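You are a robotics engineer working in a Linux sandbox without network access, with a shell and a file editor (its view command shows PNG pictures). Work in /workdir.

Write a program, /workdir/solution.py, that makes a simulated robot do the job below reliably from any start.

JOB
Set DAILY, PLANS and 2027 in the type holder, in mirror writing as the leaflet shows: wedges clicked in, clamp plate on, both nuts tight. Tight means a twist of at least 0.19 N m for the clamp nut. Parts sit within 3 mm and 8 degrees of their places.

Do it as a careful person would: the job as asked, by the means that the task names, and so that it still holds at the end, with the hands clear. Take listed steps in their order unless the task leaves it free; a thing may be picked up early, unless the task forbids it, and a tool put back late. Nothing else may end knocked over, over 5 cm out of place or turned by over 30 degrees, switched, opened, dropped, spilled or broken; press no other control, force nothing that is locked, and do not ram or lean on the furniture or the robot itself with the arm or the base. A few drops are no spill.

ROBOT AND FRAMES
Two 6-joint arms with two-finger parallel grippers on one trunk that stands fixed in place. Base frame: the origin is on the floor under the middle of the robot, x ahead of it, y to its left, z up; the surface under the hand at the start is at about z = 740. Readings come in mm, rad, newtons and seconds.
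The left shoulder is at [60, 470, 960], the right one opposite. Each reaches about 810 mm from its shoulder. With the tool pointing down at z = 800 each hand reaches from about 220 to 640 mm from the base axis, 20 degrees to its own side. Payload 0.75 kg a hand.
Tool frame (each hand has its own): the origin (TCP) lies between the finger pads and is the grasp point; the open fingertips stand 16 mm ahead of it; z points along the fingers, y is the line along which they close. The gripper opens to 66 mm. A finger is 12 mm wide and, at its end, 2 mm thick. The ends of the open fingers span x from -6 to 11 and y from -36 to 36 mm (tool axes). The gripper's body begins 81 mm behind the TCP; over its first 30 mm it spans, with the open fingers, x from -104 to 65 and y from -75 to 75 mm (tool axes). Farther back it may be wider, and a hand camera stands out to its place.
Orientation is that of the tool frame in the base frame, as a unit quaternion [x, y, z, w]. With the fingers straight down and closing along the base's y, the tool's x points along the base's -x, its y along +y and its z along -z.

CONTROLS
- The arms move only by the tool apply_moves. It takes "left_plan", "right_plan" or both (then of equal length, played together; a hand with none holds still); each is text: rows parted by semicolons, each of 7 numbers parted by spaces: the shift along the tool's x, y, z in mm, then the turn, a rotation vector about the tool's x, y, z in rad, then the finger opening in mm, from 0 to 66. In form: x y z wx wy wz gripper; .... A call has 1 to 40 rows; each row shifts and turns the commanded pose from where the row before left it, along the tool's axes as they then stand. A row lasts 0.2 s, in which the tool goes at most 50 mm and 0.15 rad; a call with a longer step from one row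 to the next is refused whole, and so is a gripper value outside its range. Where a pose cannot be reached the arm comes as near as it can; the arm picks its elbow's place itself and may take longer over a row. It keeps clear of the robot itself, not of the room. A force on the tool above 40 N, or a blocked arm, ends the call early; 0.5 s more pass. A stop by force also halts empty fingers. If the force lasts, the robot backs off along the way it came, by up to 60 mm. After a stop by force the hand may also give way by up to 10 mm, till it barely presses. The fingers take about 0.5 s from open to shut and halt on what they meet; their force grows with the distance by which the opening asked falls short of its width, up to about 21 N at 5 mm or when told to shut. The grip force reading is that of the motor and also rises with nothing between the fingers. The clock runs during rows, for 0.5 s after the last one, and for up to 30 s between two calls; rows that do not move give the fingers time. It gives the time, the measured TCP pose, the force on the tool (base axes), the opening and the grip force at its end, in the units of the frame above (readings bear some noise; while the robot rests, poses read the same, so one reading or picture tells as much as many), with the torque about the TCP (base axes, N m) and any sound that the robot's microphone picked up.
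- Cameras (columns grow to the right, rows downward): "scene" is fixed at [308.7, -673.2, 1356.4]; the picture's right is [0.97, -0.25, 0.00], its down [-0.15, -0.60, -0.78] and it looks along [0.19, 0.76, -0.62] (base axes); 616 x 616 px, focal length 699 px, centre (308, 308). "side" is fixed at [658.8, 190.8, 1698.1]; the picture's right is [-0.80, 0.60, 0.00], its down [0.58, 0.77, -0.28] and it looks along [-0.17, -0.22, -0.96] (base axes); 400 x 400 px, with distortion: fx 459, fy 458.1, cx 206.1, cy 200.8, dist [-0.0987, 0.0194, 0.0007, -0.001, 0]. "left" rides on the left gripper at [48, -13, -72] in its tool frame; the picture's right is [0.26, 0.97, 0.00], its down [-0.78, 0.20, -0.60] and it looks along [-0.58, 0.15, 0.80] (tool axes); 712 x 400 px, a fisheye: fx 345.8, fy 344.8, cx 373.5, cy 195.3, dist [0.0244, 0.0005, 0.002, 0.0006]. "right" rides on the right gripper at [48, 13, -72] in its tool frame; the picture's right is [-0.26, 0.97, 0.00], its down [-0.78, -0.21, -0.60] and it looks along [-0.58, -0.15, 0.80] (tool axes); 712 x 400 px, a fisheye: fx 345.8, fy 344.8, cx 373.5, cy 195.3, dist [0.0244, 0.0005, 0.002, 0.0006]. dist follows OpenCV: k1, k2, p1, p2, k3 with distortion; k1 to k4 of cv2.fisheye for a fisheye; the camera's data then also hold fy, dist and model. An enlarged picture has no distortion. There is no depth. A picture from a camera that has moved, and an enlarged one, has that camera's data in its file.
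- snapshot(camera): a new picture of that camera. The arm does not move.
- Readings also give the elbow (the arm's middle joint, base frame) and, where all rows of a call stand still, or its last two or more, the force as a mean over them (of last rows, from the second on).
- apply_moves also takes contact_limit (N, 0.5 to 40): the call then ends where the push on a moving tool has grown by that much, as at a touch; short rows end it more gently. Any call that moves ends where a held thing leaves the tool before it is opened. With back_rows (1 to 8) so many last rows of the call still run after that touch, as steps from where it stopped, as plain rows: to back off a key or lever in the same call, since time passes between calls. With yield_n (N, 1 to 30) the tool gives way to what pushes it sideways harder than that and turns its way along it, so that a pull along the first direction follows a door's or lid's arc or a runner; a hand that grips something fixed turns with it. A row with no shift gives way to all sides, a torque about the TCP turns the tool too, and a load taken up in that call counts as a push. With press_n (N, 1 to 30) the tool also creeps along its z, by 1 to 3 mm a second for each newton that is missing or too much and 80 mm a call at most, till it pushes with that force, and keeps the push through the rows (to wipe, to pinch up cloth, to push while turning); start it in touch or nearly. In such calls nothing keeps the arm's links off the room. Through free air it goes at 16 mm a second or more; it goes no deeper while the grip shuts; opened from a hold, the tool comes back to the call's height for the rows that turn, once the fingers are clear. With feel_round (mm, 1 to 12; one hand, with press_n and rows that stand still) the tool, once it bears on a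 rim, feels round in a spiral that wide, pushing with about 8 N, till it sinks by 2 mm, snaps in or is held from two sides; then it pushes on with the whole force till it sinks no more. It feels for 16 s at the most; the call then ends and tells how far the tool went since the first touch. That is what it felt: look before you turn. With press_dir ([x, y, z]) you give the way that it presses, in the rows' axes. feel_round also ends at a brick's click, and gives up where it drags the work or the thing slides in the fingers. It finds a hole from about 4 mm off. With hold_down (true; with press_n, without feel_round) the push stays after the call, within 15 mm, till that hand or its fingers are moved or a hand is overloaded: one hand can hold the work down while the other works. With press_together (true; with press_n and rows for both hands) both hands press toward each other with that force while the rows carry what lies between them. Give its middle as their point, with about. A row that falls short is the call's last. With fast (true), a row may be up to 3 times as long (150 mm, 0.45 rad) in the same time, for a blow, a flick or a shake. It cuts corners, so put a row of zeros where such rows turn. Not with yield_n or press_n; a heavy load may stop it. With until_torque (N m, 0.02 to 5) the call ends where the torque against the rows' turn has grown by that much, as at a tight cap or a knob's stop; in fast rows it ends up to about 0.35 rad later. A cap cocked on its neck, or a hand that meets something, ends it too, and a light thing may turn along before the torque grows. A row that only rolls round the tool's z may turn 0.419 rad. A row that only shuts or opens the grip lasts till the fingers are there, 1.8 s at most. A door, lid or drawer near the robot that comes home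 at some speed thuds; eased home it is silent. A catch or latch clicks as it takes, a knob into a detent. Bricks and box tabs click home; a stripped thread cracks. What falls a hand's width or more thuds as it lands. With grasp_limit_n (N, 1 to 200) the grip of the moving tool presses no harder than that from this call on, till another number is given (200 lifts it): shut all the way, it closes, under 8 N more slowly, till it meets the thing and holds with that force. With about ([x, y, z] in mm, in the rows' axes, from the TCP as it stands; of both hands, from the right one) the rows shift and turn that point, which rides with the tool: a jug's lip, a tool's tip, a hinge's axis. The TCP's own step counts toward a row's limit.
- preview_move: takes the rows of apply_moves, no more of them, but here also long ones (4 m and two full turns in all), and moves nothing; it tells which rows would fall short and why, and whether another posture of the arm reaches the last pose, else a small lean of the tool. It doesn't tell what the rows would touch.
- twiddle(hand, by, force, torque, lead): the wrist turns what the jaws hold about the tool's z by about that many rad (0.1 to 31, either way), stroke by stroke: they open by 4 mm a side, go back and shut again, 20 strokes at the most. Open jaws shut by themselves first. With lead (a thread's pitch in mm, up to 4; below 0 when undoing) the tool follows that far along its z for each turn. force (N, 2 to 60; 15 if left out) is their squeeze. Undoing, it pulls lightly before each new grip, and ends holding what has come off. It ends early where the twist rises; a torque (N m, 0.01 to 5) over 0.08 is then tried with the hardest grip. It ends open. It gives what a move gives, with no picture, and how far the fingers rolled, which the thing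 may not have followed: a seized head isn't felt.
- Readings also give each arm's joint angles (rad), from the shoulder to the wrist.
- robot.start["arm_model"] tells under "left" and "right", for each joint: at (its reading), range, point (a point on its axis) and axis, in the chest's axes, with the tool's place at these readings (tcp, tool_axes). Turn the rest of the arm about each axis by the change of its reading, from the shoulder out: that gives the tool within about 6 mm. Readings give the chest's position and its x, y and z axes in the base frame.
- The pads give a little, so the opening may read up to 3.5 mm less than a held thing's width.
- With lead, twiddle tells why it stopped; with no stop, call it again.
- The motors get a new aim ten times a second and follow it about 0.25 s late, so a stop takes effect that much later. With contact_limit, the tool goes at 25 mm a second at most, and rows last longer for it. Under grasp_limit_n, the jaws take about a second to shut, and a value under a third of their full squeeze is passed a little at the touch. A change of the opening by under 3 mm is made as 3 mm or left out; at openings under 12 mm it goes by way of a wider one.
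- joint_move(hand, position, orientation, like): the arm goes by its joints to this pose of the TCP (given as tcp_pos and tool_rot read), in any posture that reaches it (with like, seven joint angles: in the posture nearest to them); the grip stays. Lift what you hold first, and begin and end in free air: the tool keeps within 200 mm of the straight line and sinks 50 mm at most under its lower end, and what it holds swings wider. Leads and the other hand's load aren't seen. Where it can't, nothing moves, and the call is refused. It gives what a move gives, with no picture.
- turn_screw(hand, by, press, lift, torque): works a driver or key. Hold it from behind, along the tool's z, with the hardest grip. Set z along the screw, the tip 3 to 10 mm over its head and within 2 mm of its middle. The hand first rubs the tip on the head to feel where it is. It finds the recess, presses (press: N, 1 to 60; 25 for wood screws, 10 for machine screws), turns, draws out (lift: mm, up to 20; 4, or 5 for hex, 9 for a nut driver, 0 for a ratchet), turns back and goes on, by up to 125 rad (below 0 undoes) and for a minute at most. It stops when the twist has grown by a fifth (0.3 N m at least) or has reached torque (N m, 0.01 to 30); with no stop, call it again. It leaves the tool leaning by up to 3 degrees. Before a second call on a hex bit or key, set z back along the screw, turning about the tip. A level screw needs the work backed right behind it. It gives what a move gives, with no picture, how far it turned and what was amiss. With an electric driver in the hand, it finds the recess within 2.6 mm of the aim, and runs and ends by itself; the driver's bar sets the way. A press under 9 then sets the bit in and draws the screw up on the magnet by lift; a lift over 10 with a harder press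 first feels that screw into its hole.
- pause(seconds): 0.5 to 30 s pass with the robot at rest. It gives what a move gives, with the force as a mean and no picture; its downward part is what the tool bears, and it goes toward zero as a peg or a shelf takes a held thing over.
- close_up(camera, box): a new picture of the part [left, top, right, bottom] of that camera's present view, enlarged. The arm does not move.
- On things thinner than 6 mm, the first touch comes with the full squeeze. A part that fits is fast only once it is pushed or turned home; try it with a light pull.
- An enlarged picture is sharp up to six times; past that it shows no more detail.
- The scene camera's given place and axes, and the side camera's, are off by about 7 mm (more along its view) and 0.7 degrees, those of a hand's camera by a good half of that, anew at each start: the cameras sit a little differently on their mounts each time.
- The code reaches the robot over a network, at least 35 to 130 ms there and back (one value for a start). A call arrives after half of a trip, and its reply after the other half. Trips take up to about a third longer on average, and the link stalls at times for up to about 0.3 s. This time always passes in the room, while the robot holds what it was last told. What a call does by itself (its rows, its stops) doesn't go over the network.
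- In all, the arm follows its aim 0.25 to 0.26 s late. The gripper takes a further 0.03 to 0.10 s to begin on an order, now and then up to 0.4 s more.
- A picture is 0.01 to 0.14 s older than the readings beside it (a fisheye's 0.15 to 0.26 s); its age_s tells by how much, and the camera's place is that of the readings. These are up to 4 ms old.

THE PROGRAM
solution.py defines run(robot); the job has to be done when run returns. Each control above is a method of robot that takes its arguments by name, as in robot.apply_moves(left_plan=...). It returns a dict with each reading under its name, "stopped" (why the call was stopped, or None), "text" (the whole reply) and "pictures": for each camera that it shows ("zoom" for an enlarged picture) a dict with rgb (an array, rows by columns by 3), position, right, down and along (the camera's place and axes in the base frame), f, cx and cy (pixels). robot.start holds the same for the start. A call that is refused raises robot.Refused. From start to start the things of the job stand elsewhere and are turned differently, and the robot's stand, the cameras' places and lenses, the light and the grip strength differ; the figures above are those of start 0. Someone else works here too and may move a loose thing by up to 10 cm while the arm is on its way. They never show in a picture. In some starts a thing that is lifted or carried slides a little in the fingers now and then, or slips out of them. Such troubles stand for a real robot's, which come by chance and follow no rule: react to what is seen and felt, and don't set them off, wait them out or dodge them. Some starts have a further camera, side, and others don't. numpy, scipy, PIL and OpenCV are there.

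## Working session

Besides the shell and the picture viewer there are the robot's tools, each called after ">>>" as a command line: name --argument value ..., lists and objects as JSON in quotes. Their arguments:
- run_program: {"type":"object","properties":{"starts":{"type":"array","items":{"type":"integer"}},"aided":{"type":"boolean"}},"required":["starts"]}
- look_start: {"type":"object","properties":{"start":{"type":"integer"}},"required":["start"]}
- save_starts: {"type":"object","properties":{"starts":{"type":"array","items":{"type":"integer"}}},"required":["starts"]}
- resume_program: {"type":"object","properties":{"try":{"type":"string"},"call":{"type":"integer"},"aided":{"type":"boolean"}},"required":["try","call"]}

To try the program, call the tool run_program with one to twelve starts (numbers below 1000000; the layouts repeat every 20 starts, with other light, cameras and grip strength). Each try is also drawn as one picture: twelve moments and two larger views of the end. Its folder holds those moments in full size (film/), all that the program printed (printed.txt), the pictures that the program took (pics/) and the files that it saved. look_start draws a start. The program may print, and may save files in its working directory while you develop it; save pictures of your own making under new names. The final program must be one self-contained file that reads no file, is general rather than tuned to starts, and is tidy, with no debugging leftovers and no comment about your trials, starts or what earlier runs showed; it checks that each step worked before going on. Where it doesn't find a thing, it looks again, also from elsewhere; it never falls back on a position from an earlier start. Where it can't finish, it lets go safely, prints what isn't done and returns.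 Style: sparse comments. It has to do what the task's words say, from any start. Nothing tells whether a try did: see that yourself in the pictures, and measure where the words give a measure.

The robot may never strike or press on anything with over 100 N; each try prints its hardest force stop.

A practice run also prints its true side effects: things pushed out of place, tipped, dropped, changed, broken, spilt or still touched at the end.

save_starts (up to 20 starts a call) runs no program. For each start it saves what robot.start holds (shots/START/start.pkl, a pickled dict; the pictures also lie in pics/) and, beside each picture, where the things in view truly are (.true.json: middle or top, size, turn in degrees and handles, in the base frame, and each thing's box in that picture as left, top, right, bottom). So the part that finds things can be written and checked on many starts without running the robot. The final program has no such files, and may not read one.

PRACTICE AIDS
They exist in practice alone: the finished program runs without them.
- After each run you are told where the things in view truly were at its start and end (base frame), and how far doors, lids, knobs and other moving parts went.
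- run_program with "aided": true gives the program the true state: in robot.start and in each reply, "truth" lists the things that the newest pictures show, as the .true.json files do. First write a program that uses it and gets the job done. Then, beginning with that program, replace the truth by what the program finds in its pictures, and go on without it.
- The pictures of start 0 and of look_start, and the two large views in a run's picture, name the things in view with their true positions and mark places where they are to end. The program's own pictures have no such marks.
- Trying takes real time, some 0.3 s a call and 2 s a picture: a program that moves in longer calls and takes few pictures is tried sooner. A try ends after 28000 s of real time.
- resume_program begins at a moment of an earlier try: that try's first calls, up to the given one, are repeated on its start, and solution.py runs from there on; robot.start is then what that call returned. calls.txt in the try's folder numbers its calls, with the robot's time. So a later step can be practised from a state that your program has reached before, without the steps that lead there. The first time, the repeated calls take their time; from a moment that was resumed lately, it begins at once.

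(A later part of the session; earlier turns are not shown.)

```bash
cd /workdir; sed -n 1,350p src/d_job.py
```

```text
TYPE = [KINDS[name] for name in GLYPHS]
FAMILIES = (TYPE, [KINDS['wedge']], [KINDS['nut']], [KINDS['plate']])
TRAVEL_HEIGHT = 92.0
FINE = np.array([0.8, 0.8, 1.2, 1.5, 1.0, 1.0])
FAIR = np.array([1.5, 1.5, 2.5, 2.0, 2.0, 2.0])
TOUCH = (0, 0, 0)
PLATE_PLACE = flat(0, -56.7, BED, -np.pi / 2)
NUT_SEAT, THREAD, FIRST_ROLL = BED + 4, 38.0, -2.77
SEARCH = np.vstack([np.zeros((2, 2)), circle(0, 0, 1.2, 6), circle(0, 0, 2.3, 9)])
BACK_OF_MAT = 198.0
FIRST_SPOTS = ((-12, 190), (-12, 285), (115, 215))
FARTHER_SPOTS = (((150, 290), (150, 160)), ((0, 30), (70, 90), (-100, 70)),
                 ((-100, 210), (-90, 340), (20, 380), (115, 330), (130, 75)))
NEEDED = [name for _, text in ROWS for name in text] + ['wedge'] * 3 + ['plate'] + ['nut'] * 2


class Part:
    def __init__(self, kind, T):
        self.kind, self.pose, self.landmark = kind, T, None
        self.fitted, self.secured, self.turned = False, False, 0.0

    @property
    def xy(self):
        return self.pose[:2, 3]

    @property
    def on_holder(self):
        return (np.abs(self.xy) < HALF_SIZE).all()


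def grasp(heading, lean, ahead, height, at=(0, 0)):
    """A tool pose in a part's frame, with the fingertips at a height and a little ahead of a point."""
    a = np.radians(heading)
    return tips_at([at[0] + ahead * np.cos(a), at[1] + ahead * np.sin(a), height], leaning(heading, lean))


def usual_grasp(kind, heading, lean):
    ahead, height, at = {'wedge': (1.5, 9.5, (0, 0)), 'nut': (2, 4.5, (0, 0)), 'plate': (3.5, 9, KNOB)}.get(kind.name, (3, 18, (0, 0)))
    return grasp(heading, lean, ahead, height, at)


def gripped_width(kind, local):
    return 14.0 if kind.name == 'plate' else kind.size[np.abs(local[:2, 1]).argmax()]


def hand_points(opening):
    """Points on the fingers and on the front of the gripper's body, in the tool's frame."""
    edges = [((x, y, TIP), (far_x, far_y, -45)) for x, far_x in ((6, 22), (0, 0), (-6, -32)) for y, far_y in ((0, 0), (2, 25))]
    edges += [((x, 25, -45), (x, 62, -52)) for x in (-20, 0, 22)]
    finger = np.vstack([np.linspace(a, b, 9) for a, b in edges]) + [0, opening / 2, 0]
    body = raised(np.moveaxis(np.mgrid[-104:66:13, -75:76:15], 0, -1).reshape(-1, 2), -81.0)
    return np.vstack([finger, finger * [1, -1, 1], body])


class Job:
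    def __init__(self, robot):
        self.robot = robot
        self.right, self.left = Arm(robot, 'right'), Arm(robot, 'left')
        self.parts, self.rows = [], [[] for _ in ROWS]

    def other(self, arm):
        return self.left if arm is self.right else self.right

    # Getting about and seeing

    def viewpoint(self, arm, x, y, z):
        poses = [tips_at([x, y, z], leaning(heading * arm.sign, 33)) for heading in (90, 75, 60, 45)]
        return next((T for T in poses if arm.room(T) > 0.42), poses[-1])

    def travel(self, arm, goal):
        """Up, across and down to a pose of the tool."""
        now = arm.tool
        height = max(TRAVEL_HEIGHT, min(now[2, 3], goal[2, 3]))
        arm.go(*[shift(z=height - T[2, 3]) @ T for T in (now, goal) if T[2, 3] < height - 3], goal)

    def approach(self, arm, goal, opening):
        """As travel, but directly where the hand is close by already."""
        arm.asked = opening
        if np.linalg.norm((arm.tool - goal)[:2, 3]) < 30:
            arm.go(goal)
        else:
            self.travel(arm, goal)

    def park(self, arm):
        goal = self.viewpoint(arm, -70, -290 * arm.sign, 140)
        if np.linalg.norm(arm.tool[:3, 3] - goal[:3, 3]) > 40:
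            self.travel(arm, goal)
            arm.anchor()

    def cover(self, view, holder):
        for part in self.parts:
            if part.fitted:
                view.cover(part.kind.corners(1.5), holder @ part.pose, FITTED)

    def look(self, arm, box=None):
        view = arm.look(box)
        self.cover(view, np.eye(4))
        if arm.part:
            view.cover(arm.part.kind.corners(3), arm.tool @ arm.held, HELD)
        return view

    def outlines(self):
        return [HOLDER] + [part.landmark for part in self.parts if part.landmark]

    def check(self, arm):
        """Takes the hand's pose from the holder, and that of what it holds from the same picture."""
        view = self.look(arm)
        known = arm.register(view, self.outlines())
        if arm.part:
            kind = arm.part.kind
            turn = 0.03 if kind.period > 1 else 0.001
            T, alike = view.locate(kind, arm.tool @ arm.held, spread(2, 2, 1.5, 0.03, 0.02, turn), 6)
            if alike < kind.enough:
                raise Failed('%s is not in the hand as it was taken' % kind.name)
            arm.held = inv(arm.tool) @ T
        if not known:
            raise Failed('the holder is not where it was')
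        return view

    def take_bearings(self, arm):
        self.park(self.other(arm))
        arm.asked = 66
        if arm.calibrated:
            arm.cov[6:10, 6:10] += spread(5, 5, 0, 0.06)
            self.travel(arm, self.viewpoint(arm, 0, -15 * arm.sign, 110))
            if arm.register(self.look(arm), self.outlines()):
                return
        for x, y in ((-10, -30), (-40, 40), (-30, -110), (50, -80), (-100, 0)):
            arm.asked = 66
            self.travel(arm, self.viewpoint(arm, x, y * arm.sign, 170))
            view, before = arm.look(), arm.state.copy()
            found = view.find_holder([x, y * arm.sign])
            self.cover(view, found)
            found, _, count, share = view.fit(self.outlines(), found, spread(6, 6, 8, 0.04, 0.04, 0.05), 10)
            if count < 120 or share < 0.38:
                continue
            holder = flat(*arm.state[6:10]) @ flat(*found[:2, 3], 0, yaw_of(found))
            arm.state[6:10] = *holder[:3, 3], yaw_of(holder)
            arm.asked = 44
            for x in (0, 12, -12):
                arm.go(self.viewpoint(arm, x, -15 * arm.sign, 100))
                if arm.calibrated or arm.calibrate(arm.look([243, 20, 503, 280])):
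                    if arm.register(self.look(arm), self.outlines()):
                        return
            arm.state = before
        raise Failed('the type holder was not found')

    def note(self, view, centre, half, base):
        """Lists the loose parts that a view shows on the mat or, given a base height, on the holder."""
        for family in FAMILIES:
            for kind, T, _ in view.detect(family, centre, half, base):
                part = Part(kind, flat(*T[:2, 3], T[2, 3] if base else 0, yaw_of(T)))
                near = [p for p in self.parts if np.linalg.norm(p.xy - part.xy) < (25 if p.fitted else 15)]
                known = any(p.fitted and p.kind is kind for p in near)
                if part.on_holder == bool(base) and T[0, 3] < BACK_OF_MAT and not known:
                    self.parts = [p for p in self.parts if p.fitted or p not in near] + [part]

    def missing(self):
        names = [part.kind.name for part in self.parts]
        return [name for name in sorted(set(NEEDED)) if names.count(name) < NEEDED.count(name)]

    def survey(self, arm, spots):
        self.park(self.other(arm))
        arm.asked = 66
        for x, y in spots:
            self.travel(arm, self.viewpoint(arm, x, -y * arm.sign, 150))
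            self.note(arm.look(MIDDLE), [x, -y * arm.sign], 150, 0.0 if y > 60 else FLOOR + 4)

    def take_stock(self):
        """Finds the holder and all loose parts afresh, looking farther afield for any that are missing."""
        self.parts = [part for part in self.parts if part.fitted]
        for arm in (self.left, self.right):
            self.take_bearings(arm)
            self.survey(arm, FIRST_SPOTS)
        for part in [p for p in self.parts if p.kind.name == 'nut' and p.fitted and not p.secured]:
            if not self.on_stud(part, 9):
                self.parts.remove(part)
        for spots in FARTHER_SPOTS:
            for arm in (self.right, self.left):
                if self.missing():
                    self.survey(arm, spots)
        if self.missing():
            raise Failed('%s not found' % ', '.join(self.missing()))

    def measure(self, view, part, slack=4.5):
        """Where a fitted part lies, or None if it isn't seen at its place and height."""
        T, alike = view.locate(part.kind, part.pose, spread(2, 2, 0.01, 0.01, 0.01, 0.04), 8)
        rise = view.refine(part.kind, T, spread(2, 2, 4, 0.01, 0.01, 0.04))[0][2, 3] - T[2, 3]
        return T if alike > part.kind.enough and abs(rise) < slack else None

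    # Taking and letting go

    def clearance(self, tool, opening, ignore):
        """By how much the hand stays above the mat, the holder, the leaflet and the parts."""
        X = apply(tool, hand_points(opening))
        ground = np.maximum(0, 2.5 * (X[:, 0] - BACK_OF_MAT))
        boxes = [(p.pose, p.kind.size[:2] / 2, p.pose[2, 3] + max(p.kind.top, 16)) for p in self.parts if p is not ignore]
        boxes += [(flat(*(a + b)[:2] / 2), (b - a)[:2] / 2, b[2]) for a, b in HOLDER.bars]
        for T, half, top in boxes + [(flat(*stud), np.array([3, 3]), STUD_TOP) for stud in STUDS]:
            ground = np.maximum(ground, top * (np.abs(apply(inv(T), X)[:, :2]) < half + 2).all(1))
        return (X[:, 2] - ground).min()

    def opening_for(self, arm, part, T, local):
        """The widest useful opening with which a grasp of the part at T is reached without touching anything."""
        width = gripped_width(part.kind, local)
        if arm.room(T @ local) > 0.42:
            return next((width + gap for gap in (21, 15, 10) if self.clearance(T @ local, width + gap, part) > 0.5), None)

    def fetch(self, name, options):
        """Chooses a loose part and the first arm and grasp that reach it; if none does, it is moved to a better place."""
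        parts = sorted((p for p in self.parts if p.kind.name == name and not p.fitted), key=lambda p: p.xy[1])
        parts = [p for p in parts if p.on_holder] or parts
        for _ in range(4):
            for part in parts:
                part.pose = flat(*part.pose[:3, 3], wrap(yaw_of(part.pose), part.kind.period))
                for arm, local in options(part):
                    if self.opening_for(arm, part, part.pose, local):
                        return arm, part, local
            self.relocate(parts[0])
        raise Failed('%s lies where it cannot be taken' % name)

    def free_place(self, arm, part, held):
        """A clear spot on the mat where the arm can put the part down, as nearly square to the holder as may be."""
        spots = [(x, -y * arm.sign) for x in range(-45, 125, 15) for y in range(145, 335, 15)]
        spots.sort(key=lambda xy: np.linalg.norm(np.subtract(xy, [0, -220 * arm.sign])))
        reach = np.linalg.norm(part.kind.size[:2]) / 2
        for gap in (20, 10):
            clear = [xy for xy in spots if all(
                np.linalg.norm(np.maximum(np.abs(apply(inv(p.pose), [*xy, 0])[:2]) - p.kind.size[:2] / 2, 0)) > reach + gap
                for p in self.parts if p is not part) and abs(xy[1]) > HALF_SIZE[1] + reach + gap]
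            for yaw in np.radians(sorted(range(-180, 180, 30), key=abs)):
                for T in (flat(*xy, 0, yaw) for xy in clear[::max(1, len(clear) // 12)]):
                    if self.opening_for(arm, part, T, inv(held)):
                        return T

    def put_down(self, arm):
        part = arm.part
        T = self.free_place(arm, part, arm.held)
        if T is None:
            raise Failed('there is no place to put %s down' % part.kind.name)
        goal = T @ inv(arm.held)
        self.travel(arm, shift(z=36) @ goal)
        arm.settle(shift(z=14) @ goal, FINGERTIPS, FAIR, 2)
        for z in (4, -1):
            arm.step(shift(z=z) @ goal, FINGERTIPS, FAIR, TOUCH)
        self.release(arm, T, arm.opening + 12, 40)
        part.fitted = False

    def relocate(self, part):
        options = []
        for arm in (self.right, self.left):
            for local in (usual_grasp(part.kind, heading, lean) for heading in (0, 90, 180, 270) for lean in (28, 14, 0)):
                if self.opening_for(arm, part, part.pose, local):
                    T = self.free_place(arm, part, inv(local))
                    if T is not None:
                        turn = abs(wrap(yaw_of(T), part.kind.period))
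                        options.append((turn - 0.2 * min(arm.room(part.pose @ local), 1), len(options), arm, local))
        if not options:
            raise Failed('%s is out of reach' % part.kind.name)
        arm, local = min(options)[2:]
        self.pick(arm, part, local)
        self.put_down(arm)

    def free_hands(self):
        for arm in (self.right, self.left):
            if arm.opening < 5 or arm.asked > 0:
                arm.part = None
            if arm.tool[2, 3] < TRAVEL_HEIGHT - 10:
                if not arm.part and 5 < arm.opening < 32:
                    arm.grip(arm.opening + 10)
                arm.go(shift(z=TRAVEL_HEIGHT - arm.tool[2, 3]) @ arm.tool, pace=10)
            arm.anchor()
            if arm.part:
                self.put_down(arm)

    def recover(self):
        self.free_hands()
        self.rows = [[part for part in row if part.fitted] for row in self.rows]
        self.take_stock()

    def pick(self, arm, part, local):
        kind, width = part.kind, gripped_width(part.kind, local)
        self.park(self.other(arm))
        arm.asked = 36 if part.fitted else self.opening_for(arm, part, part.pose, local)
        self.travel(arm, shift(z=max(32, 50 - apply(local, FINGERTIPS)[2])) @ part.pose @ local)
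        view = self.check(arm) if part.fitted else self.look(arm)
        turn = 0.05 if kind.period > 1 else 0.001
        for z in (0, 7, -7):
            T, alike = view.locate(kind, shift(z=z) @ part.pose, spread(3, 3, 5, 0.01, 0.01, turn), 8 if part.fitted else 20)
            if alike > (kind.enough if part.fitted else kind.plain):
                break
        else:
            raise Failed('%s is not where it was' % kind.name)
        part.pose = flat(*T[:2, 3], FLOOR if part.fitted else T[2, 3], yaw_of(T))
        goal = part.pose @ local
        arm.settle(shift(z=20) @ goal, FINGERTIPS, FAIR * 1.3, 3)
        arm.step(shift(z=3) @ goal, FINGERTIPS, FAIR)
        arm.settle(goal, FINGERTIPS, np.array([1.4, 1.4, 1.5 if kind in TYPE else 1.2, 2, 2, 2]), 4)
        held = inv(arm.tool) @ part.pose
        arm.grip(0)
        if not width - 4.5 < arm.opening < width + 1.5:
            raise Failed('no grip on %s' % kind.name)
        if kind.name not in ('nut', 'plate'):
            axis = np.abs(held[1, :2]).argmax()
            across = held[:3, axis] * np.sign(held[1, axis])
            held[:3, :3] = rotm(np.cross(across, [0, 1, 0])) @ held[:3, :3]
        middle = apply(held, [*(KNOB if kind.name == 'plate' else (0, 0)), apply(local, FINGERTIPS)[2]])
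        arm.part, arm.held, part.fitted, part.landmark = part, shift(y=-middle[1]) @ held, False, None

    def release(self, arm, T, opening, rise=35):
        part = arm.part
        arm.grip(opening)
        arm.part, part.pose, part.fitted = None, T, True
        arm.go(shift(z=rise) @ arm.tool, pace=10)

    # The channels

    def lower_into_channel(self, arm, x, y, nudge=0.0):
        """Dips one edge of the held part into the channel, brings it to the rail and levels the part there.
        With a nudge, the part comes down that far short of y and first finds what stands ahead of it."""
        def tilted(dx, dy, z):
            return shift(x - CHANNEL + dx, y + dy, z) @ twist([0, 0, 0, 0, -0.12, 0]) @ shift(x=12.5) @ inv(arm.held)

        def edge():
            return apply(arm.held, [-12.5, 0, 0])
        self.travel(arm, tilted(3.5, -nudge, 56))
        self.check(arm)
        arm.settle(tilted(3.5, -nudge, 49), edge(), FAIR * [1.3, 1.3, 2, 1, 1, 1], 3)
        ahead, force = (1.0, (0, 0.5, 0)) if nudge else (0, TOUCH)
        for _ in range(3):
            arm.settle(tilted(3.5, -nudge, 27), edge(), FAIR, 2)
            self.check(arm)
            arm.settle(tilted(3.5, -nudge, 23.5), edge(), FINE * [1.5, 2, 1.4, 1.5, 1.5, 1.2], 4)
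            if nudge:
                arm.step(tilted(3.5, ahead, 23.5), edge(), FAIR, force)
            arm.step(tilted(3, ahead, 16.5), edge(), FAIR, force)
            arm.step(tilted(-1, ahead, 16), edge(), FAIR, force)
            arm.step(flat(x - 1.5, y + ahead, FLOOR) @ inv(arm.held), edge(), FINE, (*force[:2], -2))
            if (arm.tool @ arm.held)[2, 3] < FLOOR + 4.5:
                return
            arm.step(shift(z=8) @ arm.tool, edge(), FAIR, TOUCH)
        raise Failed('%s did not go into its channel' % arm.part.kind.name)

    def place_of(self, index, k):
        widths = [KINDS[name].size[1] for name in ROWS[index][1][::-1]]
        return Y_END - sum(widths[:k]) - widths[k] / 2

    def slide(self, arm, index):
        """Pushes the held block, the last of its row, toward the closed end as far as the arm reaches; lets it go."""
        x, row, bottom = ROWS[index][0], self.rows[index], arm.held[:3, 3]
```

```bash
cd /workdir; sed -n 351,690p src/d_job.py
```

```text
        def at(y):
            return flat(x, y, FLOOR - 1) @ inv(arm.held)

        def now():
            return (arm.tool @ arm.held)[1, 3]
        home = self.place_of(index, len(row) - 1)
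        goal = next((y for y in np.arange(home, now(), -1.0) if arm.room(at(y)) > 0.4), now())
        for _ in range(8):
            if now() > goal - 4:
                break
            arm.step(at(min(now() + 14, goal)), bottom, FAIR, (0, 0.5, -1))
        for _ in range(3 if goal == home else 0):
            arm.step(at(home + 1.5), bottom, FAIR, (0, 1.8, -1))
            if now() > home - 0.8:
                break
        self.check(arm)
        T = arm.tool @ arm.held
        if T[2, 3] > FLOOR + 6 or abs(T[0, 3] - x) > 2.5:
            raise Failed('%s came out of its channel' % arm.part.kind.name)
        self.release(arm, flat(x, T[1, 3], FLOOR), 34)
        for k in range(len(row) - 2, -1, -1):
            packed = row[k + 1].xy[1] + (row[k].kind.size[1] + row[k + 1].kind.size[1]) / 2
            row[k].pose = flat(x, min(max(row[k].xy[1], packed), self.place_of(index, k)), FLOOR)

    def close_row(self, index):
        """Takes the last block again where it stands, and slides the row shut with it."""
        part, x = self.rows[index][-1], ROWS[index][0]
        ends = part.pose, flat(x, self.place_of(index, len(self.rows[index]) - 1), FLOOR)
        options = [(arm, grasp(90 * arm.sign, 35, 3, 18)) for arm in (self.left, self.right)]
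        arm, local = max(options, key=lambda o: (min(o[0].room(ends[0] @ o[1]), 0.4), o[0].room(ends[1] @ o[1])))
        self.pick(arm, part, local)
        self.slide(arm, index)

    def slot(self, arm, index, kind, local, packed=False):
        """The y nearest to a row's last block, as it stands or when packed, at which the arm can lower the next one."""
        row, x, half = self.rows[index], ROWS[index][0], kind.size[1] / 2
        top = Y_END - 7
        if row:
            last = self.place_of(index, len(row) - 1) - 2 if packed else row[-1].xy[1]
            top = last - row[-1].kind.size[1] / 2 - (6 if arm is self.right else 9)
        return next((y for y in np.arange(top - half, Y_STOP + half + 5, -1.0) if arm.room(flat(x, y, FLOOR) @ local) > 0.44), None)

    def set_type(self, index, name):
        def options(part):
            arms = (self.right, self.left) if part.xy[1] < 0 else (self.left, self.right)
            grasps = ((arm, usual_grasp(part.kind, 90 * arm.sign, lean)) for arm in arms for lean in (33, 36, 39))
            return (option for option in grasps if self.slot(option[0], index, part.kind, option[1], True) is not None)
        arm, part, local = self.fetch(name, options)
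        if self.slot(arm, index, part.kind, local) is None:
            self.close_row(index)
        y = self.slot(arm, index, part.kind, local)
        if y is None:
            raise Failed('there is no room for %s' % name)
        self.pick(arm, part, local)
        self.lower_into_channel(arm, ROWS[index][0], y)
        self.rows[index].append(part)
        self.slide(arm, index)
        return arm

    def finish_row(self, arm, index):
        """Checks that every block of a row stands in its place, and makes the row a landmark."""
        x, row = ROWS[index][0], self.rows[index]
        for _ in range(3):
            arm.asked = 66
            self.travel(arm, self.viewpoint(arm, min(x, 30), 10, 115))
            view = self.check(arm)
            poses = [self.measure(view, part) for part in row]
            if any(T is None for T in poses):
                raise Failed('a block of %s is not in its place' % ROWS[index][1])
            for part, T in zip(row, poses):
                part.pose = flat(*T[:2, 3], FLOOR, yaw_of(T))
            if row[-1].xy[1] > self.place_of(index, len(row) - 1) - 1.2:
                for part in row:
                    part.landmark = Edges(apply(part.pose, part.kind.segments), 2.5, 'light', FITTED)
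                return
            self.close_row(index)
            self.park(self.other(arm))
        raise Failed('%s could not be pushed together' % ROWS[index][1])

    def set_wedge(self, index, part=None):
        """Lowers a loose wedge into a row, or lifts the given one out and lowers it again."""
        arm, last, local = self.right, self.rows[index][-1], usual_grasp(KINDS['wedge'], 90, 30)
        x, y = ROWS[index][0], last.xy[1] - last.kind.size[1] / 2 - 11
        part = part or self.fetch('wedge', lambda _: [(arm, local)])[1]
        self.pick(arm, part, local)
        snaps = arm.snaps
        self.lower_into_channel(arm, x, y, 3.5)
        self.release(arm, flat(x, y - 0.5, FLOOR), 34, 30)
        part.secured = arm.snaps > snaps
        return part

    def press_wedge(self, part):
        """Presses the wedge's middle with the shut fingers, harder and harder, until it is heard to snap in."""
        arm, R, corner = self.right, leaning(62, 25), FINGERTIPS + [6, -2, 0]
        edgewise = R @ rotm([0, 0, np.arctan2(-R[1, 0], R[1, 1])])

        def at(z):
            return pose(edgewise, np.r_[part.xy, z] - edgewise @ corner)
        self.park(self.left)
        self.approach(arm, tips_at([*part.xy, 60], R), 0)
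        self.check(arm)
        arm.go(at(56))
        arm.settle(at(49), corner, FAIR, 2)
        arm.settle(at(37), corner, FAIR * [1, 1, 1, 1.5, 1.5, 2], 3)
        snaps = arm.snaps
        try:
            for force in (3, 10, 16, 22, 28):
                arm.step(at(BED - 1), corner, FAIR, (0, 0, -force))
                if arm.snaps > snaps or apply(arm.tool, corner)[2] > BED + 6:
                    break
        finally:
            part.secured = arm.snaps > snaps
        arm.go(at(62), pace=10)

    def wedge_row(self, index):
        wedge = self.placed('wedge', ROWS[index][0]) or self.set_wedge(index)
        for attempt in range(4):
            if attempt == 2 and not wedge.secured:
                self.set_wedge(index, wedge)
            if not wedge.secured:
                self.press_wedge(wedge)
        if not wedge.secured:
            raise Failed('the wedge of %s did not click in' % ROWS[index][1])

    # The clamp

    def set_plate(self):
        def options(part):
            def merit(local):
                ends = part.pose @ local, PLATE_PLACE @ local
                return min(self.left.room(T) for T in ends) - 0.3 * (np.ptp([self.left.solve(T)[5] for T in ends]) > np.pi)
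            grasps = sorted((usual_grasp(part.kind, h, 28) for h in range(-20, 110, 3)), key=merit, reverse=True)
            return [(self.left, local) for local in grasps if self.left.room(PLATE_PLACE @ local) > 0.4]
        arm, part, local = self.fetch('plate', options)
        self.pick(arm, part, local)

        def at(z, aside=(0, 0)):
            return shift(*aside, z - BED) @ PLATE_PLACE @ inv(arm.held)

        def between_holes():
            return apply(arm.held, [14, 0, 0])
        arm.go(shift(z=70) @ arm.tool, at(75), at(60))
        self.check(arm)
        arm.settle(at(47), between_holes(), FAIR, 2)
        for aside in SEARCH[:8] * 1.3:
            self.check(arm)
            arm.settle(at(43.5, aside), between_holes(), np.array([0.7, 0.7, 1.5, 1.2, 1.2, 0.6]))
            for z in (37, 30, BED):
                arm.step(at(z, aside), between_holes(), FINE, TOUCH)
            if (arm.tool @ arm.held)[2, 3] < BED + 6:
                break
            arm.step(at(47), between_holes(), FAIR, TOUCH)
        else:
            raise Failed('the plate did not go over the studs')
        self.release(arm, PLATE_PLACE, 30, 50)
        return part

    def check_plate(self, part):
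        arm = self.right
        self.park(self.left)
        self.approach(arm, self.viewpoint(arm, 0, -55, 95), 66)
        T = self.measure(self.check(arm), part)
        if T is None or np.linalg.norm(T[:2, 3] - PLATE_PLACE[:2, 3]) > 3:
            part.fitted = False
            raise Failed('the plate does not lie in its place')
        part.pose = shift(*np.clip(T[:2, 3] - PLATE_PLACE[:2, 3], -0.7, 0.7)) @ PLATE_PLACE
        part.landmark = Edges(apply(part.pose, part.kind.segments[:4]), 4, 'green', FITTED)

    def start_nut(self, stud):
        """Feels the stud's top with the nut's rim, then seeks the spot where the nut sinks below that height."""
        def options(part):
            return [(self.right, usual_grasp(part.kind, heading, 24)) for heading in (58, 40, 75, 20, 95, 0)]
        arm, part, local = self.fetch('nut', options)
        self.pick(arm, part, local)
        arm.held = arm.held @ flat(0, 0, 0, heading_of(inv(arm.held)) - np.radians(58))

        def at(z, aside=(0, 0)):
            return flat(*np.add(stud, aside), z) @ inv(arm.held)

        def sink(aside, tolerance):
            bottom = arm.held[:3, 3]
            arm.settle(at(top + 2.2, aside), bottom, np.array([tolerance, tolerance, 1.2, 1.5, 1.5, 3]))
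            for depth in (2, 5):
                arm.step(at(top - depth, aside), bottom, FINE * [0.6, 0.6, 1, 1, 1.5, 3], TOUCH)
            return (arm.tool @ arm.held)[2, 3]
        top = STUD_TOP + 1
        self.travel(arm, at(60))
        self.check(arm)
        arm.settle(at(48, (0, -6)), arm.held[:3, 3], FAIR, 2)
        self.check(arm)
        top = sink((0, -6), 1.5)
        for aside in SEARCH if abs(top - STUD_TOP) < 3.5 else ():
            arm.step(shift(z=top + 4 - (arm.tool @ arm.held)[2, 3]) @ arm.tool, arm.held[:3, 3], FAIR, TOUCH)
            if sink(aside, 0.5) < top - 1.7:
                self.check(arm)
                if np.linalg.norm((arm.tool @ arm.held)[:2, 3] - stud) < 3:
                    self.release(arm, flat(*stud, NUT_SEAT + 3.5), 36, 30)
                    return part
        raise Failed('the nut did not go onto its stud')

    def above_nut(self, part, roll):
        """The hand's pose for turning a nut. At no roll the grip lies across the arm's reach."""
        arm = self.right
        x, y = (apply(flat(*arm.state[6:10]), part.pose[:3, 3]) - arm.points[0])[:2]
        for lean in range(15):
            R = leaning(np.degrees(np.arctan2(y, x) - arm.state[9]), lean) @ rotm([0, 0, np.pi])
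            T = tips_at([*part.xy, NUT_SEAT + 4 + lean / 7], R)
            if arm.room(T) > 0.5:
                break
        return T @ flat(0, 0, 0, roll)

    def grip_nut(self, part, roll):
        arm, play = self.right, max(0, 2 - part.turned / 12)
        goal = shift(z=1.4 * play) @ self.above_nut(part, roll)
        for _ in range(3):
            if arm.roll(arm.solve(goal)[5] - arm.q[5], 0.4, 34) or np.hypot(*arm.miss(goal, FINGERTIPS)[:2]) > 6:
                arm.lift_off(34, goal[2, 3] + 24 - arm.tool[2, 3])
            if arm.tool[2, 3] > goal[2, 3] + 10:
                arm.settle(shift(z=22) @ goal, FINGERTIPS, FAIR * 2, 2)
                self.check(arm)
                arm.settle(shift(z=16) @ goal, FINGERTIPS, FAIR * [1.3, 1.3, 1.6, 1, 1, 2], 4)
            arm.settle(goal, FINGERTIPS, np.array([1.8, 1.8, 2 + 0.4 * play, 2, 2, 4]), 10)
            arm.grip(0)
            if 19 < arm.opening < 26:
                return
            arm.lift_off(34, 24)
        raise Failed('no grip on a nut')

    def turn_nut(self, part, start, angle, pace, torque, press=0):
        """One stroke of the wrist with a fresh grip. Returns the roll at its end, and whether the twist rose by the torque."""
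        arm = self.right
        self.grip_nut(part, start)
        before = arm.q[5]
        if press:
            arm.lean_on((0, 0, -press))
        stopped = arm.roll(angle, pace, until_torque=torque)
        part.turned += arm.q[5] - before
        end = yaw_of(inv(self.above_nut(part, 0)) @ arm.tool)
        if stopped or np.linalg.norm(apply(arm.tool, FINGERTIPS)[:2] - part.xy) > 4:
            arm.lift_off(34, 24)
        elif press:
            arm.lean_on((0, 0, press))
        return end, 'torque' in stopped

    def on_stud(self, part, slack):
        arm = self.right
        for y in (-75, -95, -60):
            self.travel(arm, self.viewpoint(arm, -0.8 * part.xy[0], y, 85))
            if self.measure(self.check(arm), part, slack) is not None:
                return True
        return False

    def run_down(self, part):
        """Spins a nut until it bears, and returns a roll at which the fingers lie on its flats."""
        for k in range(26):
            end, bears = self.turn_nut(part, FIRST_ROLL, 2.4, 0.2, 0.12, 7 * (k < 2))
            if bears and end < FIRST_ROLL + 1.2 and part.turned > THREAD - 4:
                return end
        raise Failed('a nut did not run down')

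    def twist_nut(self, part, flats):
        """Short, slow strokes from flat to flat, until two in a row have met well over the torque that is wanted."""
        met = 0
        for k in range(10):
            start = wrap(flats + 0.07, np.pi / 4) - 0.15
            flats, bears = self.turn_nut(part, start, 0.45, 0.02, 0.31 if k < 3 else 0.26)
            met = met + 1 if bears else 0
            if met == 2:
                return True
        return False

    def tighten(self, part):
        arm = self.right
        self.park(self.left)
        self.approach(arm, shift(z=35) @ self.above_nut(part, FIRST_ROLL), 34)
        if not any(self.twist_nut(part, self.run_down(part)) for _ in range(2)):
            raise Failed('a nut could not be twisted tight')
        part.pose = flat(*part.xy, NUT_SEAT)
        part.secured = self.on_stud(part, 4.5)
        if not part.secured:
            raise Failed('a nut is not seen on its seat')

    def set_row(self, index):
        arm = self.right
        for name in ROWS[index][1][::-1][len(self.rows[index]):]:
            arm = self.set_type(index, name)
        if not self.rows[index][-1].landmark:
            self.finish_row(arm, index)

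    def placed(self, name, x):
        return next((p for p in self.parts if p.fitted and p.kind.name == name and abs(p.xy[0] - x) < 15), None)

    def proceed(self):
        for index in range(3):
            self.set_row(index)
        for index in range(3):
            self.wedge_row(index)
        plate = self.placed('plate', 0) or self.set_plate()
        if not plate.landmark:
            self.check_plate(plate)
        for stud in STUDS:
            nut = self.placed('nut', stud[0]) or self.start_nut(stud)
            if not nut.secured:
                self.tighten(nut)
        self.park(self.right)

    def give_up(self):
        for action in (self.free_hands, lambda: self.park(self.right), lambda: self.park(self.left)):
            try:
                action()
            except (Failed, self.robot.Refused) as trouble:
                print('Trouble:', trouble)
        done = [part.kind.name for part in self.parts if part.secured or part.landmark]
        steps = [('setting ' + text, len(row) == len(text) and row[-1].landmark) for row, (_, text) in zip(self.rows, ROWS)]
        steps += [('clicking the wedges in', done.count('wedge') == 3), ('putting the plate on', 'plate' in done),
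                  ('tightening the nuts', done.count('nut') == 2)]
        print('Not done:', ', '.join(name for name, finished in steps if not finished) or 'clearing the hands')

    def work(self, fresh=True):
        setbacks, best = 0, 0
        while setbacks < 3:
            try:
                if fresh:
                    self.recover()
                return self.proceed()
            except (Failed, self.robot.Refused) as trouble:
                print('Trouble:', trouble)
                progress = sum(part.fitted for part in self.parts)
                setbacks, best, fresh = 1 if progress > best else setbacks + 1, max(best, progress), True
        self.give_up()


def run(robot):
    Job(robot).work()
```

```bash
cd /workdir; cat src/b_vision.py
```

```text
# What may cover a spot in a picture; an outline is looked for under everything up to its own level.
FITTED, HELD, FINGER = 1, 2, 3


class Edges:
    """Points along edges, each with its direction and the side on which the even face lies."""

    def __init__(self, segments, step, shade, level, bars=None):
        X, along, inward, hiding = [], [], [], []
        for a, b, *flag in segments:
            a, b = np.array(a, float), np.array(b, float)
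            length = np.linalg.norm(b - a)
            n, d = max(1, int(round(length / step))), (b - a) / length
            X += [a + (b - a) * (k + 0.5) / n for k in range(n)]
            along += [d] * n
            inward += [[-d[1], d[0], 0]] * n
            hiding += [bool(flag)] * n
        self.X, self.along, self.inward, self.hiding = map(np.array, (X, along, inward, hiding))
        self.shade, self.level, self.bars = shade, level, bars

    def in_sight(self, eye):
        if self.bars is None:
            return np.ones(len(self.X), bool)
        ray = eye - self.X
        behind = (ray * self.inward).sum(1) < 0
        ray = np.where(np.abs(ray) < 1e-9, 1e-9, ray)[:, None]
        a, b = (self.bars[:, 0] + 0.05 - self.X[:, None]) / ray, (self.bars[:, 1] - 0.05 - self.X[:, None]) / ray
        blocked = (np.maximum(a, b).min(2) > np.maximum(np.minimum(a, b).max(2), 0)).any(1)
        return np.where(self.hiding, behind, ~blocked)


def loop(points, z):
    points = [(x, y, z) for x, y in points]
    return list(zip(points, points[1:] + points[:1]))


def rectangle(x0, x1, y0, y1):
    return np.array([(x0, y0), (x1, y0), (x1, y1), (x0, y1)], float)


def circle(x, y, r, n=24):
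    a = np.arange(n) * 2 * np.pi / n
    return np.c_[np.cos(a), np.sin(a)] * r / np.cos(np.pi / n) + [x, y]


def holder_model(bevel=0.95, side=68.6, end=92.6, bed=-54.8):
    rails = [(-side, -45 - CHANNEL), (-45 + CHANNEL, -CHANNEL), (CHANNEL, 45 - CHANNEL), (45 + CHANNEL, side)]
    bars = [(a, b, Y_STOP, Y_END, RAIL) for a, b in rails]
    bars += [(-side, side, Y_END, end, RAIL), (-side - 0.5, side + 0.5, -end - 0.5, bed, BED)]
    segments = []
    for x0, x1, y0, y1, z in bars:
        segments += loop(rectangle(x0 + bevel, x1 - bevel, y0 + bevel, y1 - bevel), z)
    segments += loop(rectangle(-side + 0.5, side - 0.5, bed, Y_STOP - bevel), STOP)
    for x, _ in ROWS:
        outline = rectangle(x - CHANNEL, x + CHANNEL, Y_STOP, Y_END)
        segments += loop(outline, FLOOR)
        for k, (a, b) in enumerate(loop(outline, 0)):
            z = (RAIL if k else STOP) - bevel
            segments.append(((*a[:2], z), (*b[:2], z), 'hiding'))
    bars.append((-side, side, bed, Y_STOP, STOP))
    return Edges(segments, 2.5, 'light', 0, np.array([[(x0, y0, 0), (x1, y1, z)] for x0, x1, y0, y1, z in bars], float))


HOLDER = holder_model()


def tone(rgb, name):
    r, g, b = np.moveaxis(rgb.astype(np.float32), -1, 0)
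    return {'light': lambda: 0.3 * r + 0.5 * g + 0.2 * b, 'grey': lambda: np.minimum(np.minimum(r, g), b),
            'red': lambda: np.maximum(r - 1.6 * g + 0.4 * b, 0), 'green': lambda: np.maximum(g - r + 15, 0)}[name]()


def lattice(counts, step):
    return np.moveaxis(np.mgrid[-counts[0]:counts[0] + 1, -counts[1]:counts[1] + 1], 0, -1) * step


def raised(points, z):
    return np.concatenate([points, np.full(points.shape[:-1] + (1,), z)], -1)


class Kind:
    """A sort of part: its box, and the bright outline on top by which it is found."""

    def __init__(self, name, size, top, shade, enough, outlines, period=2 * np.pi):
        self.name, self.size, self.top, self.shade, self.period = name, np.array(size, float), top, shade, period
        self.glare = 1e-3 if name in ('wedge', 'plate') else 0.5
        self.enough, self.plain = enough, 0.85 if size[1] < 50 else 0.7
        self.outlines = []
        for k, points in enumerate(outlines):
            anticlockwise = cv2.contourArea(points.astype(np.float32), True) > 0
            self.outlines.append(points if anticlockwise == (k == 0) else points[::-1])
        self.segments = np.array([s for o in self.outlines for s in loop(o, top)])
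        self.edges = Edges(self.segments, 1.0 if size[1] < 50 else 2.0, shade, HELD)
        self.reach = self.size[:2] / 2 + (-1.3 if name in GLYPHS else 2.5)
        self.step = 0.7 if size[1] < 50 else 2.0
        self.counts = (self.reach / self.step).astype(int)
        self.grid = lattice(self.counts, self.step).reshape(-1, 2)
        canvas = np.zeros((1400, 1400), np.float32)
        cv2.fillPoly(canvas, [np.round(o[:, ::-1] * 10 + 700).astype(np.int32) for o in self.outlines], 1.0)
        self.area, self.centroid = canvas.sum() / 100, (np.argwhere(canvas).mean(0) - 700) / 10
        self.pattern = ndi.map_coordinates(cv2.GaussianBlur(canvas, (0, 0), 5), (self.grid * 10 + 700).T, order=1)

    def corners(self, pad=0.0):
        half = self.size[:2] / 2 + pad
        rim = rectangle(-half[0], half[0], -half[1], half[1])
        rim = np.vstack([np.linspace(a, b, 4, endpoint=False) for a, b in zip(rim, np.roll(rim, -1, 0))])
        return np.vstack([raised(rim, z) for z in (0, self.top)])


KINDS = {name: Kind(name, (25, 25 if name.isdigit() else 20, 29), 31.0, 'light', 0.75,
                    [np.array(part.split(), float).reshape(-1, 2) / 10 for part in text.split('/')],
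                    np.pi if name in 'INS0' else 2 * np.pi) for name, text in GLYPHS.items()}
KINDS['wedge'] = Kind('wedge', (25, 22, 16), 16.0, 'red', 0.62, [rectangle(-12.5, 12.5, -11, 11)], np.pi)
KINDS['nut'] = Kind('nut', (24, 24, 10), 10.0, 'grey', 0.6, [circle(0, 0, 12, 48), circle(0, 0, 3.1, 16)], 1e-6)
KINDS['plate'] = Kind('plate', (64, 124, 4), 4.0, 'green', 0.6,
                      [rectangle(-31.9, 31.9, -61.9, 61.9), circle(14, 44, 3.7), circle(14, -44, 3.7)])
KNOB = np.array([2.0, 0.0])


def likeness(samples, pattern, seen=None):
    weight = np.ones(samples.shape) if seen is None else seen.astype(float)
    total = weight.sum(-1, keepdims=True) + 1e-9
    a = (samples - (samples * weight).sum(-1, keepdims=True) / total) * weight
    b = (pattern - (pattern * weight).sum(-1, keepdims=True) / total) * weight
    return (a * b).sum(-1) / np.sqrt((a * a).sum(-1) * (b * b).sum(-1) + 1e-6)


class View:
    """A picture, its camera's pose in the holder's frame, and a mask of what is covered in it."""

    def __init__(self, picture, camera):
        self.picture, self.camera = picture, camera
        self.covered = np.zeros(picture['rgb'].shape[:2], np.uint8)
        self.tones = {}

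    def tone(self, name):
        if name not in self.tones:
            self.tones[name] = tone(self.picture['rgb'], name)
        return self.tones[name]

    def pixels(self, X, T=np.eye(4)):
        p = self.picture
        x, y, z = np.moveaxis(apply(inv(self.camera) @ T, X), -1, 0)
        if p.get('model') == 'fisheye':
            r = np.hypot(x, y) + 1e-9
            t = np.arctan2(r, z)
            scale = t * np.polyval([*p['dist'][::-1], 1], t * t) / r
        else:
            scale = 1 / np.maximum(z, 1e-3)
        return np.stack([p['cx'] + p['f'] * x * scale, p['cy'] + p.get('fy', p['f']) * y * scale], -1) - 0.5

    def sample(self, image, u, outside=None):
        if outside is None:
            return ndi.map_coordinates(image, [u[..., 1], u[..., 0]], order=1, mode='nearest')
        return ndi.map_coordinates(image, [u[..., 1], u[..., 0]], order=0, cval=outside)

    def seen(self, u, level=HELD):
        return self.sample(self.covered, u, FINGER) <= level

    def cover(self, X, T, level):
        u = np.clip(self.pixels(X, T), -4000, 4000).astype(np.int32)
        self.covered = np.maximum(self.covered, cv2.fillConvexPoly(np.zeros_like(self.covered), cv2.convexHull(u), level))

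    def cover_fingers(self, tool, opening):
        for sign in (-1, 1):
            corners = np.array([(24, 60, -52), (22, 25, -45), (7, 1, 17), (6, -0.5, 17), (-7, -0.5, 17),
                                (-42, 2.5, -75), (-20, 70, -70), (24, 60, -52)], float)
            corners[:, 1] = sign * (corners[:, 1] + opening / 2)
            X = np.vstack([np.linspace(a, b, 10) for a, b in zip(corners, corners[1:])])
            outline = [np.clip(self.pixels(X, tool), -4000, 4000).astype(np.int32)]
            cv2.fillPoly(self.covered, outline, FINGER)
            cv2.polylines(self.covered, outline, True, FINGER, int(self.picture['f'] / 35))

    def fingertip(self, T, side, radius=60):
        """The pixel of a dark finger's foremost corner, which is expected at T."""
        corners = np.array([(0, 0, 0), (0, 2, 0), (-12, 0, 0), (-12, 2, 0), (5, 0, -20), (5, 9, -20), (-20, 0, -20)])
        u = self.pixels(corners * [1, side, 1], T)
        inside = np.zeros((2 * radius + 1,) * 2, np.float32)
        cv2.fillConvexPoly(inside, cv2.convexHull(np.round(u - u[0] + radius).astype(np.int32)), 1)
        weight = np.maximum(1 - np.linalg.norm(lattice((radius, radius), 1 / radius), axis=2), 0)
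        light = cv2.GaussianBlur(self.picture['rgb'].max(2).astype(np.float32), (0, 0), 1)
        outer, inner = (cv2.filter2D(np.log(light + 12), -1, k / k.sum()) for k in (weight * (1 - inside), weight * inside))
        rows, columns = np.indices(light.shape)
        best = np.where(np.hypot(columns - u[0, 0], rows - u[0, 1]) < 180, outer - inner, -9).argmax()
        low, high = np.exp(inner.flat[best]) - 12, np.exp(outer.flat[best]) - 12
        dark = cv2.morphologyEx((light < 0.8 * low + 0.2 * high).astype(np.uint8), cv2.MORPH_OPEN, np.ones((5, 5), np.uint8))
        near = np.hypot(columns - columns.flat[best], rows - rows.flat[best]) < 12
        best = np.where(near & (dark > 0), rows + 0.5 * side * columns, np.inf).argmin()
        return columns.flat[best], rows.flat[best]

    def plan(self, shade, z, centre, half, scale):
        """The picture as seen from above at a height; rows run along x and columns along y."""
        steps = np.arange(-half, half, 1 / scale)
        X = np.stack([*np.meshgrid(centre[0] + steps, centre[1] + steps, indexing='ij'),
                      np.full((len(steps),) * 2, z)], -1)
        u = self.pixels(X)
        return self.sample(self.tone(shade), u), self.seen(u), X

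    def profiles(self, edges, T, offsets, reach):
        """For each edge point in view, how much each offset along its normal looks like the end of the even face."""
        keep = edges.in_sight((inv(T) @ self.camera)[:3, 3]) & self.seen(self.pixels(edges.X, T), edges.level)
        X = edges.X[keep]
        u = self.pixels(X, T)
        t = self.pixels(X + 0.2 * edges.along[keep], T) - u
        t /= np.linalg.norm(t, axis=1, keepdims=True) + 1e-9
        n = np.c_[-t[:, 1], t[:, 0]]
        n *= np.sign(((u - self.pixels(X + 0.2 * edges.inward[keep], T)) * n).sum(1, keepdims=True))
        line = u[:, None] + n[:, None] * offsets[:, None]
        values = sum(self.sample(self.tone(edges.shade), line + k * t[:, None]) for k in (-1.5, 0, 1.5)) / 3
        slope = ndi.gaussian_filter1d(values, 1.2, axis=1, order=1) * 2
        inside = np.roll(values, 6, 1)
        strength, full = (-slope, 0.08) if edges.bars is None else (np.abs(slope), 0.03)
        strength = strength / (inside + 25)
        before = np.roll(ndi.maximum_filter1d(np.abs(slope), 6, axis=1), 8, 1) / (inside + 25)
        a, c = np.roll(strength, 1, 1), np.roll(strength, -1, 1)
        peak = (strength >= a) & (strength > c)
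        seen = self.seen(line, edges.level)
        usable = seen & (np.abs(offsets) <= reach) & (inside > 0.3 * np.percentile(values[seen] if seen.any() else 0, 90))
        score = np.clip((strength - 1.2 * before - 0.008) / full, 0, 1) * peak * usable
        exact = offsets + 0.25 * (a - c) / np.minimum(a - 2 * strength + c, -1e-9)
        return X, u, n, np.where(peak, exact, offsets), score

    def fit(self, outlines, T, prior, reach, glare=1e-3):
        """Refines a pose on edges, which glare may widen by about so many pixels.
        Returns the pose, its covariance, and the number and share of points that agree."""
        information, d = np.linalg.inv(block_diag(prior, glare ** 2)), np.zeros(7)
        steps = np.diag([0.01] * 3 + [1e-4] * 3 + [0.01])
        for k, radius in enumerate([reach] + [r for r in (10, 7, 5, 3.5, 2.5, 2.5) if r < reach]):
            offsets = np.arange(-radius - 7, radius + 3.1, 0.5)
            X, u, n, exact, score = map(np.concatenate, zip(*(self.profiles(edges, T @ twist(d[:6]), offsets, radius)
                                                              for edges in outlines)))
            if len(X) < 10:
                return T, prior, 0, 0.0
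            expected, width = np.full(len(u), d[6]), radius / 2
            if k == 0 and reach > 6:
                expected, width = n @ best_shift(n, offsets, score, reach), 4.0
            best = np.arange(len(u)), (score * np.exp(-0.5 * ((offsets - expected[:, None]) / width) ** 2)).argmax(1)
            found, trust, error = u + n * exact[best][:, None], score[best], expected - exact[best]

            def residual(e):
                return ((self.pixels(X, T @ twist(e[:6])) - found) * n).sum(1) + e[6]
            for _ in range(3):
                r = residual(d)
                J = np.stack([(residual(d + s) - r) / s.sum() for s in steps], 1)
                w = trust / (1 + (error / (0.7 * width)) ** 2) ** 2 / max(3.0, width ** 2)
                total = (J.T * w) @ J + information
                d = d - np.linalg.solve(total, (J.T * w) @ r + information @ d)
                error = residual(d)
        agree = (np.abs(error) < 1.2) & (trust > 0.3)
        return T @ twist(d[:6]), np.linalg.inv(total)[:6, :6], int(agree.sum()), agree.mean()

    def likeness(self, kind, T, least_seen=0.25):
        u = self.pixels(raised(kind.grid, kind.top), T)
        seen = self.seen(u)
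        return likeness(self.sample(self.tone(kind.shade), u), kind.pattern, seen) if seen.mean() > least_seen else 0.0

    def refine(self, kind, T, prior, reach=10):
        """The pose of a part near T, and how like the part the picture is there."""
        T = self.fit([kind.edges], T, prior, reach, kind.glare)[0]
        return T, self.likeness(kind, T)

    def locate(self, kind, T, prior, radius):
        """As refine, for a part that may lie up to a radius (mm) to the side of T."""
        n = int(radius / kind.step)
        u = self.pixels(raised(lattice(kind.counts + n, kind.step), kind.top), T)
        image, seen = (sliding_window_view(a, 2 * kind.counts + 1).reshape((2 * n + 1) ** 2, -1)
                       for a in (self.sample(self.tone(kind.shade), u), self.seen(u)))
        best = (likeness(image, kind.pattern, seen) * (seen.mean(1) > 0.25)).argmax()
        return self.refine(kind, T @ shift(*lattice((n, n), kind.step).reshape(-1, 2)[best]), prior)

    def detect(self, kinds, centre, half, base=0.0):
        """Upright parts of kinds that share a tone and a height, as (kind, pose, likeness)."""
        shade, scale = kinds[0].shade, 2.0
        image, seen, X = self.plan(shade, base + kinds[0].top, centre, half, scale)
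        size = int(scale * (8 + min(kinds[0].size[:2]))) | 1
        local = cv2.dilate(image, np.ones((size, size), np.uint8))
        mask = (image > 0.6 * local) & (local > 45) & seen
        _, _, stats, centroids = cv2.connectedComponentsWithStats(mask.astype(np.uint8))
        found = []
        for area, (column, row) in zip(stats[1:, 4] / scale ** 2, centroids[1:]):
            middle, guesses = X[0, 0, :2] + np.array([row, column]) / scale, []
            for kind in (k for k in kinds if 0.55 < area / k.area < 1.6):
                yaws = np.arange(-kind.period / 2, kind.period / 2, 0.08)
                turns = np.array([rotm([0, 0, a])[:2, :2] for a in yaws])
                points = np.einsum('aij,nj->ain', turns, kind.grid - kind.centroid) + (middle - X[0, 0, :2])[:, None]
                scores = likeness(ndi.map_coordinates(image, np.moveaxis(points, 1, 0) * scale, order=1), kind.pattern)
                for k in {scores.argmax(), (scores.argmax() + len(yaws) // 2) % len(yaws)}:
                    guesses.append((scores[k], kind, flat(*(middle - turns[k] @ kind.centroid), base, yaws[k])))
            guesses = sorted((g for g in guesses if g[0] > 0.55), key=lambda g: -g[0])[:3]
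            fits = [(kind, *self.refine(kind, T, spread(2, 2, 4, 0.01, 0.01, 0.1), 6)) for _, kind, T in guesses]
            fits = [fit for fit in fits if self.likeness(*fit[:2], 0.8 if fit[0].name in GLYPHS else 0.4) > fit[0].plain]
            found += sorted(fits, key=lambda fit: -fit[2])[:1]
        return found

    def find_holder(self, centre, half=190):
        """The pose at which a bright rectangle of the holder's size lies on a dark ground."""
        image, seen, X = self.plan('light', RAIL, centre, half, 0.5)
        image, seen = np.log(image + 10) * seen, seen.astype(np.float32)
        grid = np.moveaxis(np.mgrid[-130:131:2, -130:131:2], 0, -1)
        found = []
        for yaw in np.radians(np.arange(-30, 31, 3)):
            local = grid @ rotm([0, 0, yaw])[:2, :2]
            score = 0
            for axis, sign in ((0, -1), (0, 1), (1, -1), (1, 1)):
                beyond = sign * local[..., axis] - HALF_SIZE[axis]
                band = (np.abs(beyond) < 10) & (np.abs(local[..., 1 - axis]) < HALF_SIZE[1 - axis])
                inner, outer = ((band & side).astype(np.float32) for side in (beyond < 0, beyond > 0))
                a, n, b, m = (cv2.filter2D(i, -1, k / k.sum(), borderType=cv2.BORDER_CONSTANT)
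                              for k in (inner, outer) for i in (image, seen))
                score = score + (a / (n + 1e-3) - b / (m + 1e-3)) * np.clip(3 * np.minimum(n, m), 0, 1)
            best = np.unravel_index(score.argmax(), score.shape)
            found.append((score[best], flat(*X[best][:2], 0, yaw)))
        return max(found, key=lambda f: f[0])[1]


def best_shift(normals, offsets, score, reach):
    score = ndi.gaussian_filter1d(ndi.maximum_filter1d(score, 5, axis=1), 2.5, axis=1)
    shifts = np.mgrid[-reach:reach + 1, -reach:reach + 1].reshape(2, -1).T
    index = np.clip(np.round((shifts @ normals.T - offsets[0]) * 2).astype(int), 0, len(offsets) - 1)
    votes = score[np.arange(len(normals)), index].sum(1)
    return shifts[(votes * (1 - 0.15 * (shifts ** 2).sum(1) / reach ** 2)).argmax()]


def stated_pose(picture):
    R = Rotation.from_matrix(np.stack([picture[k] for k in ('right', 'down', 'along')], 1)).as_matrix()
    return pose(R, picture['position'])
```

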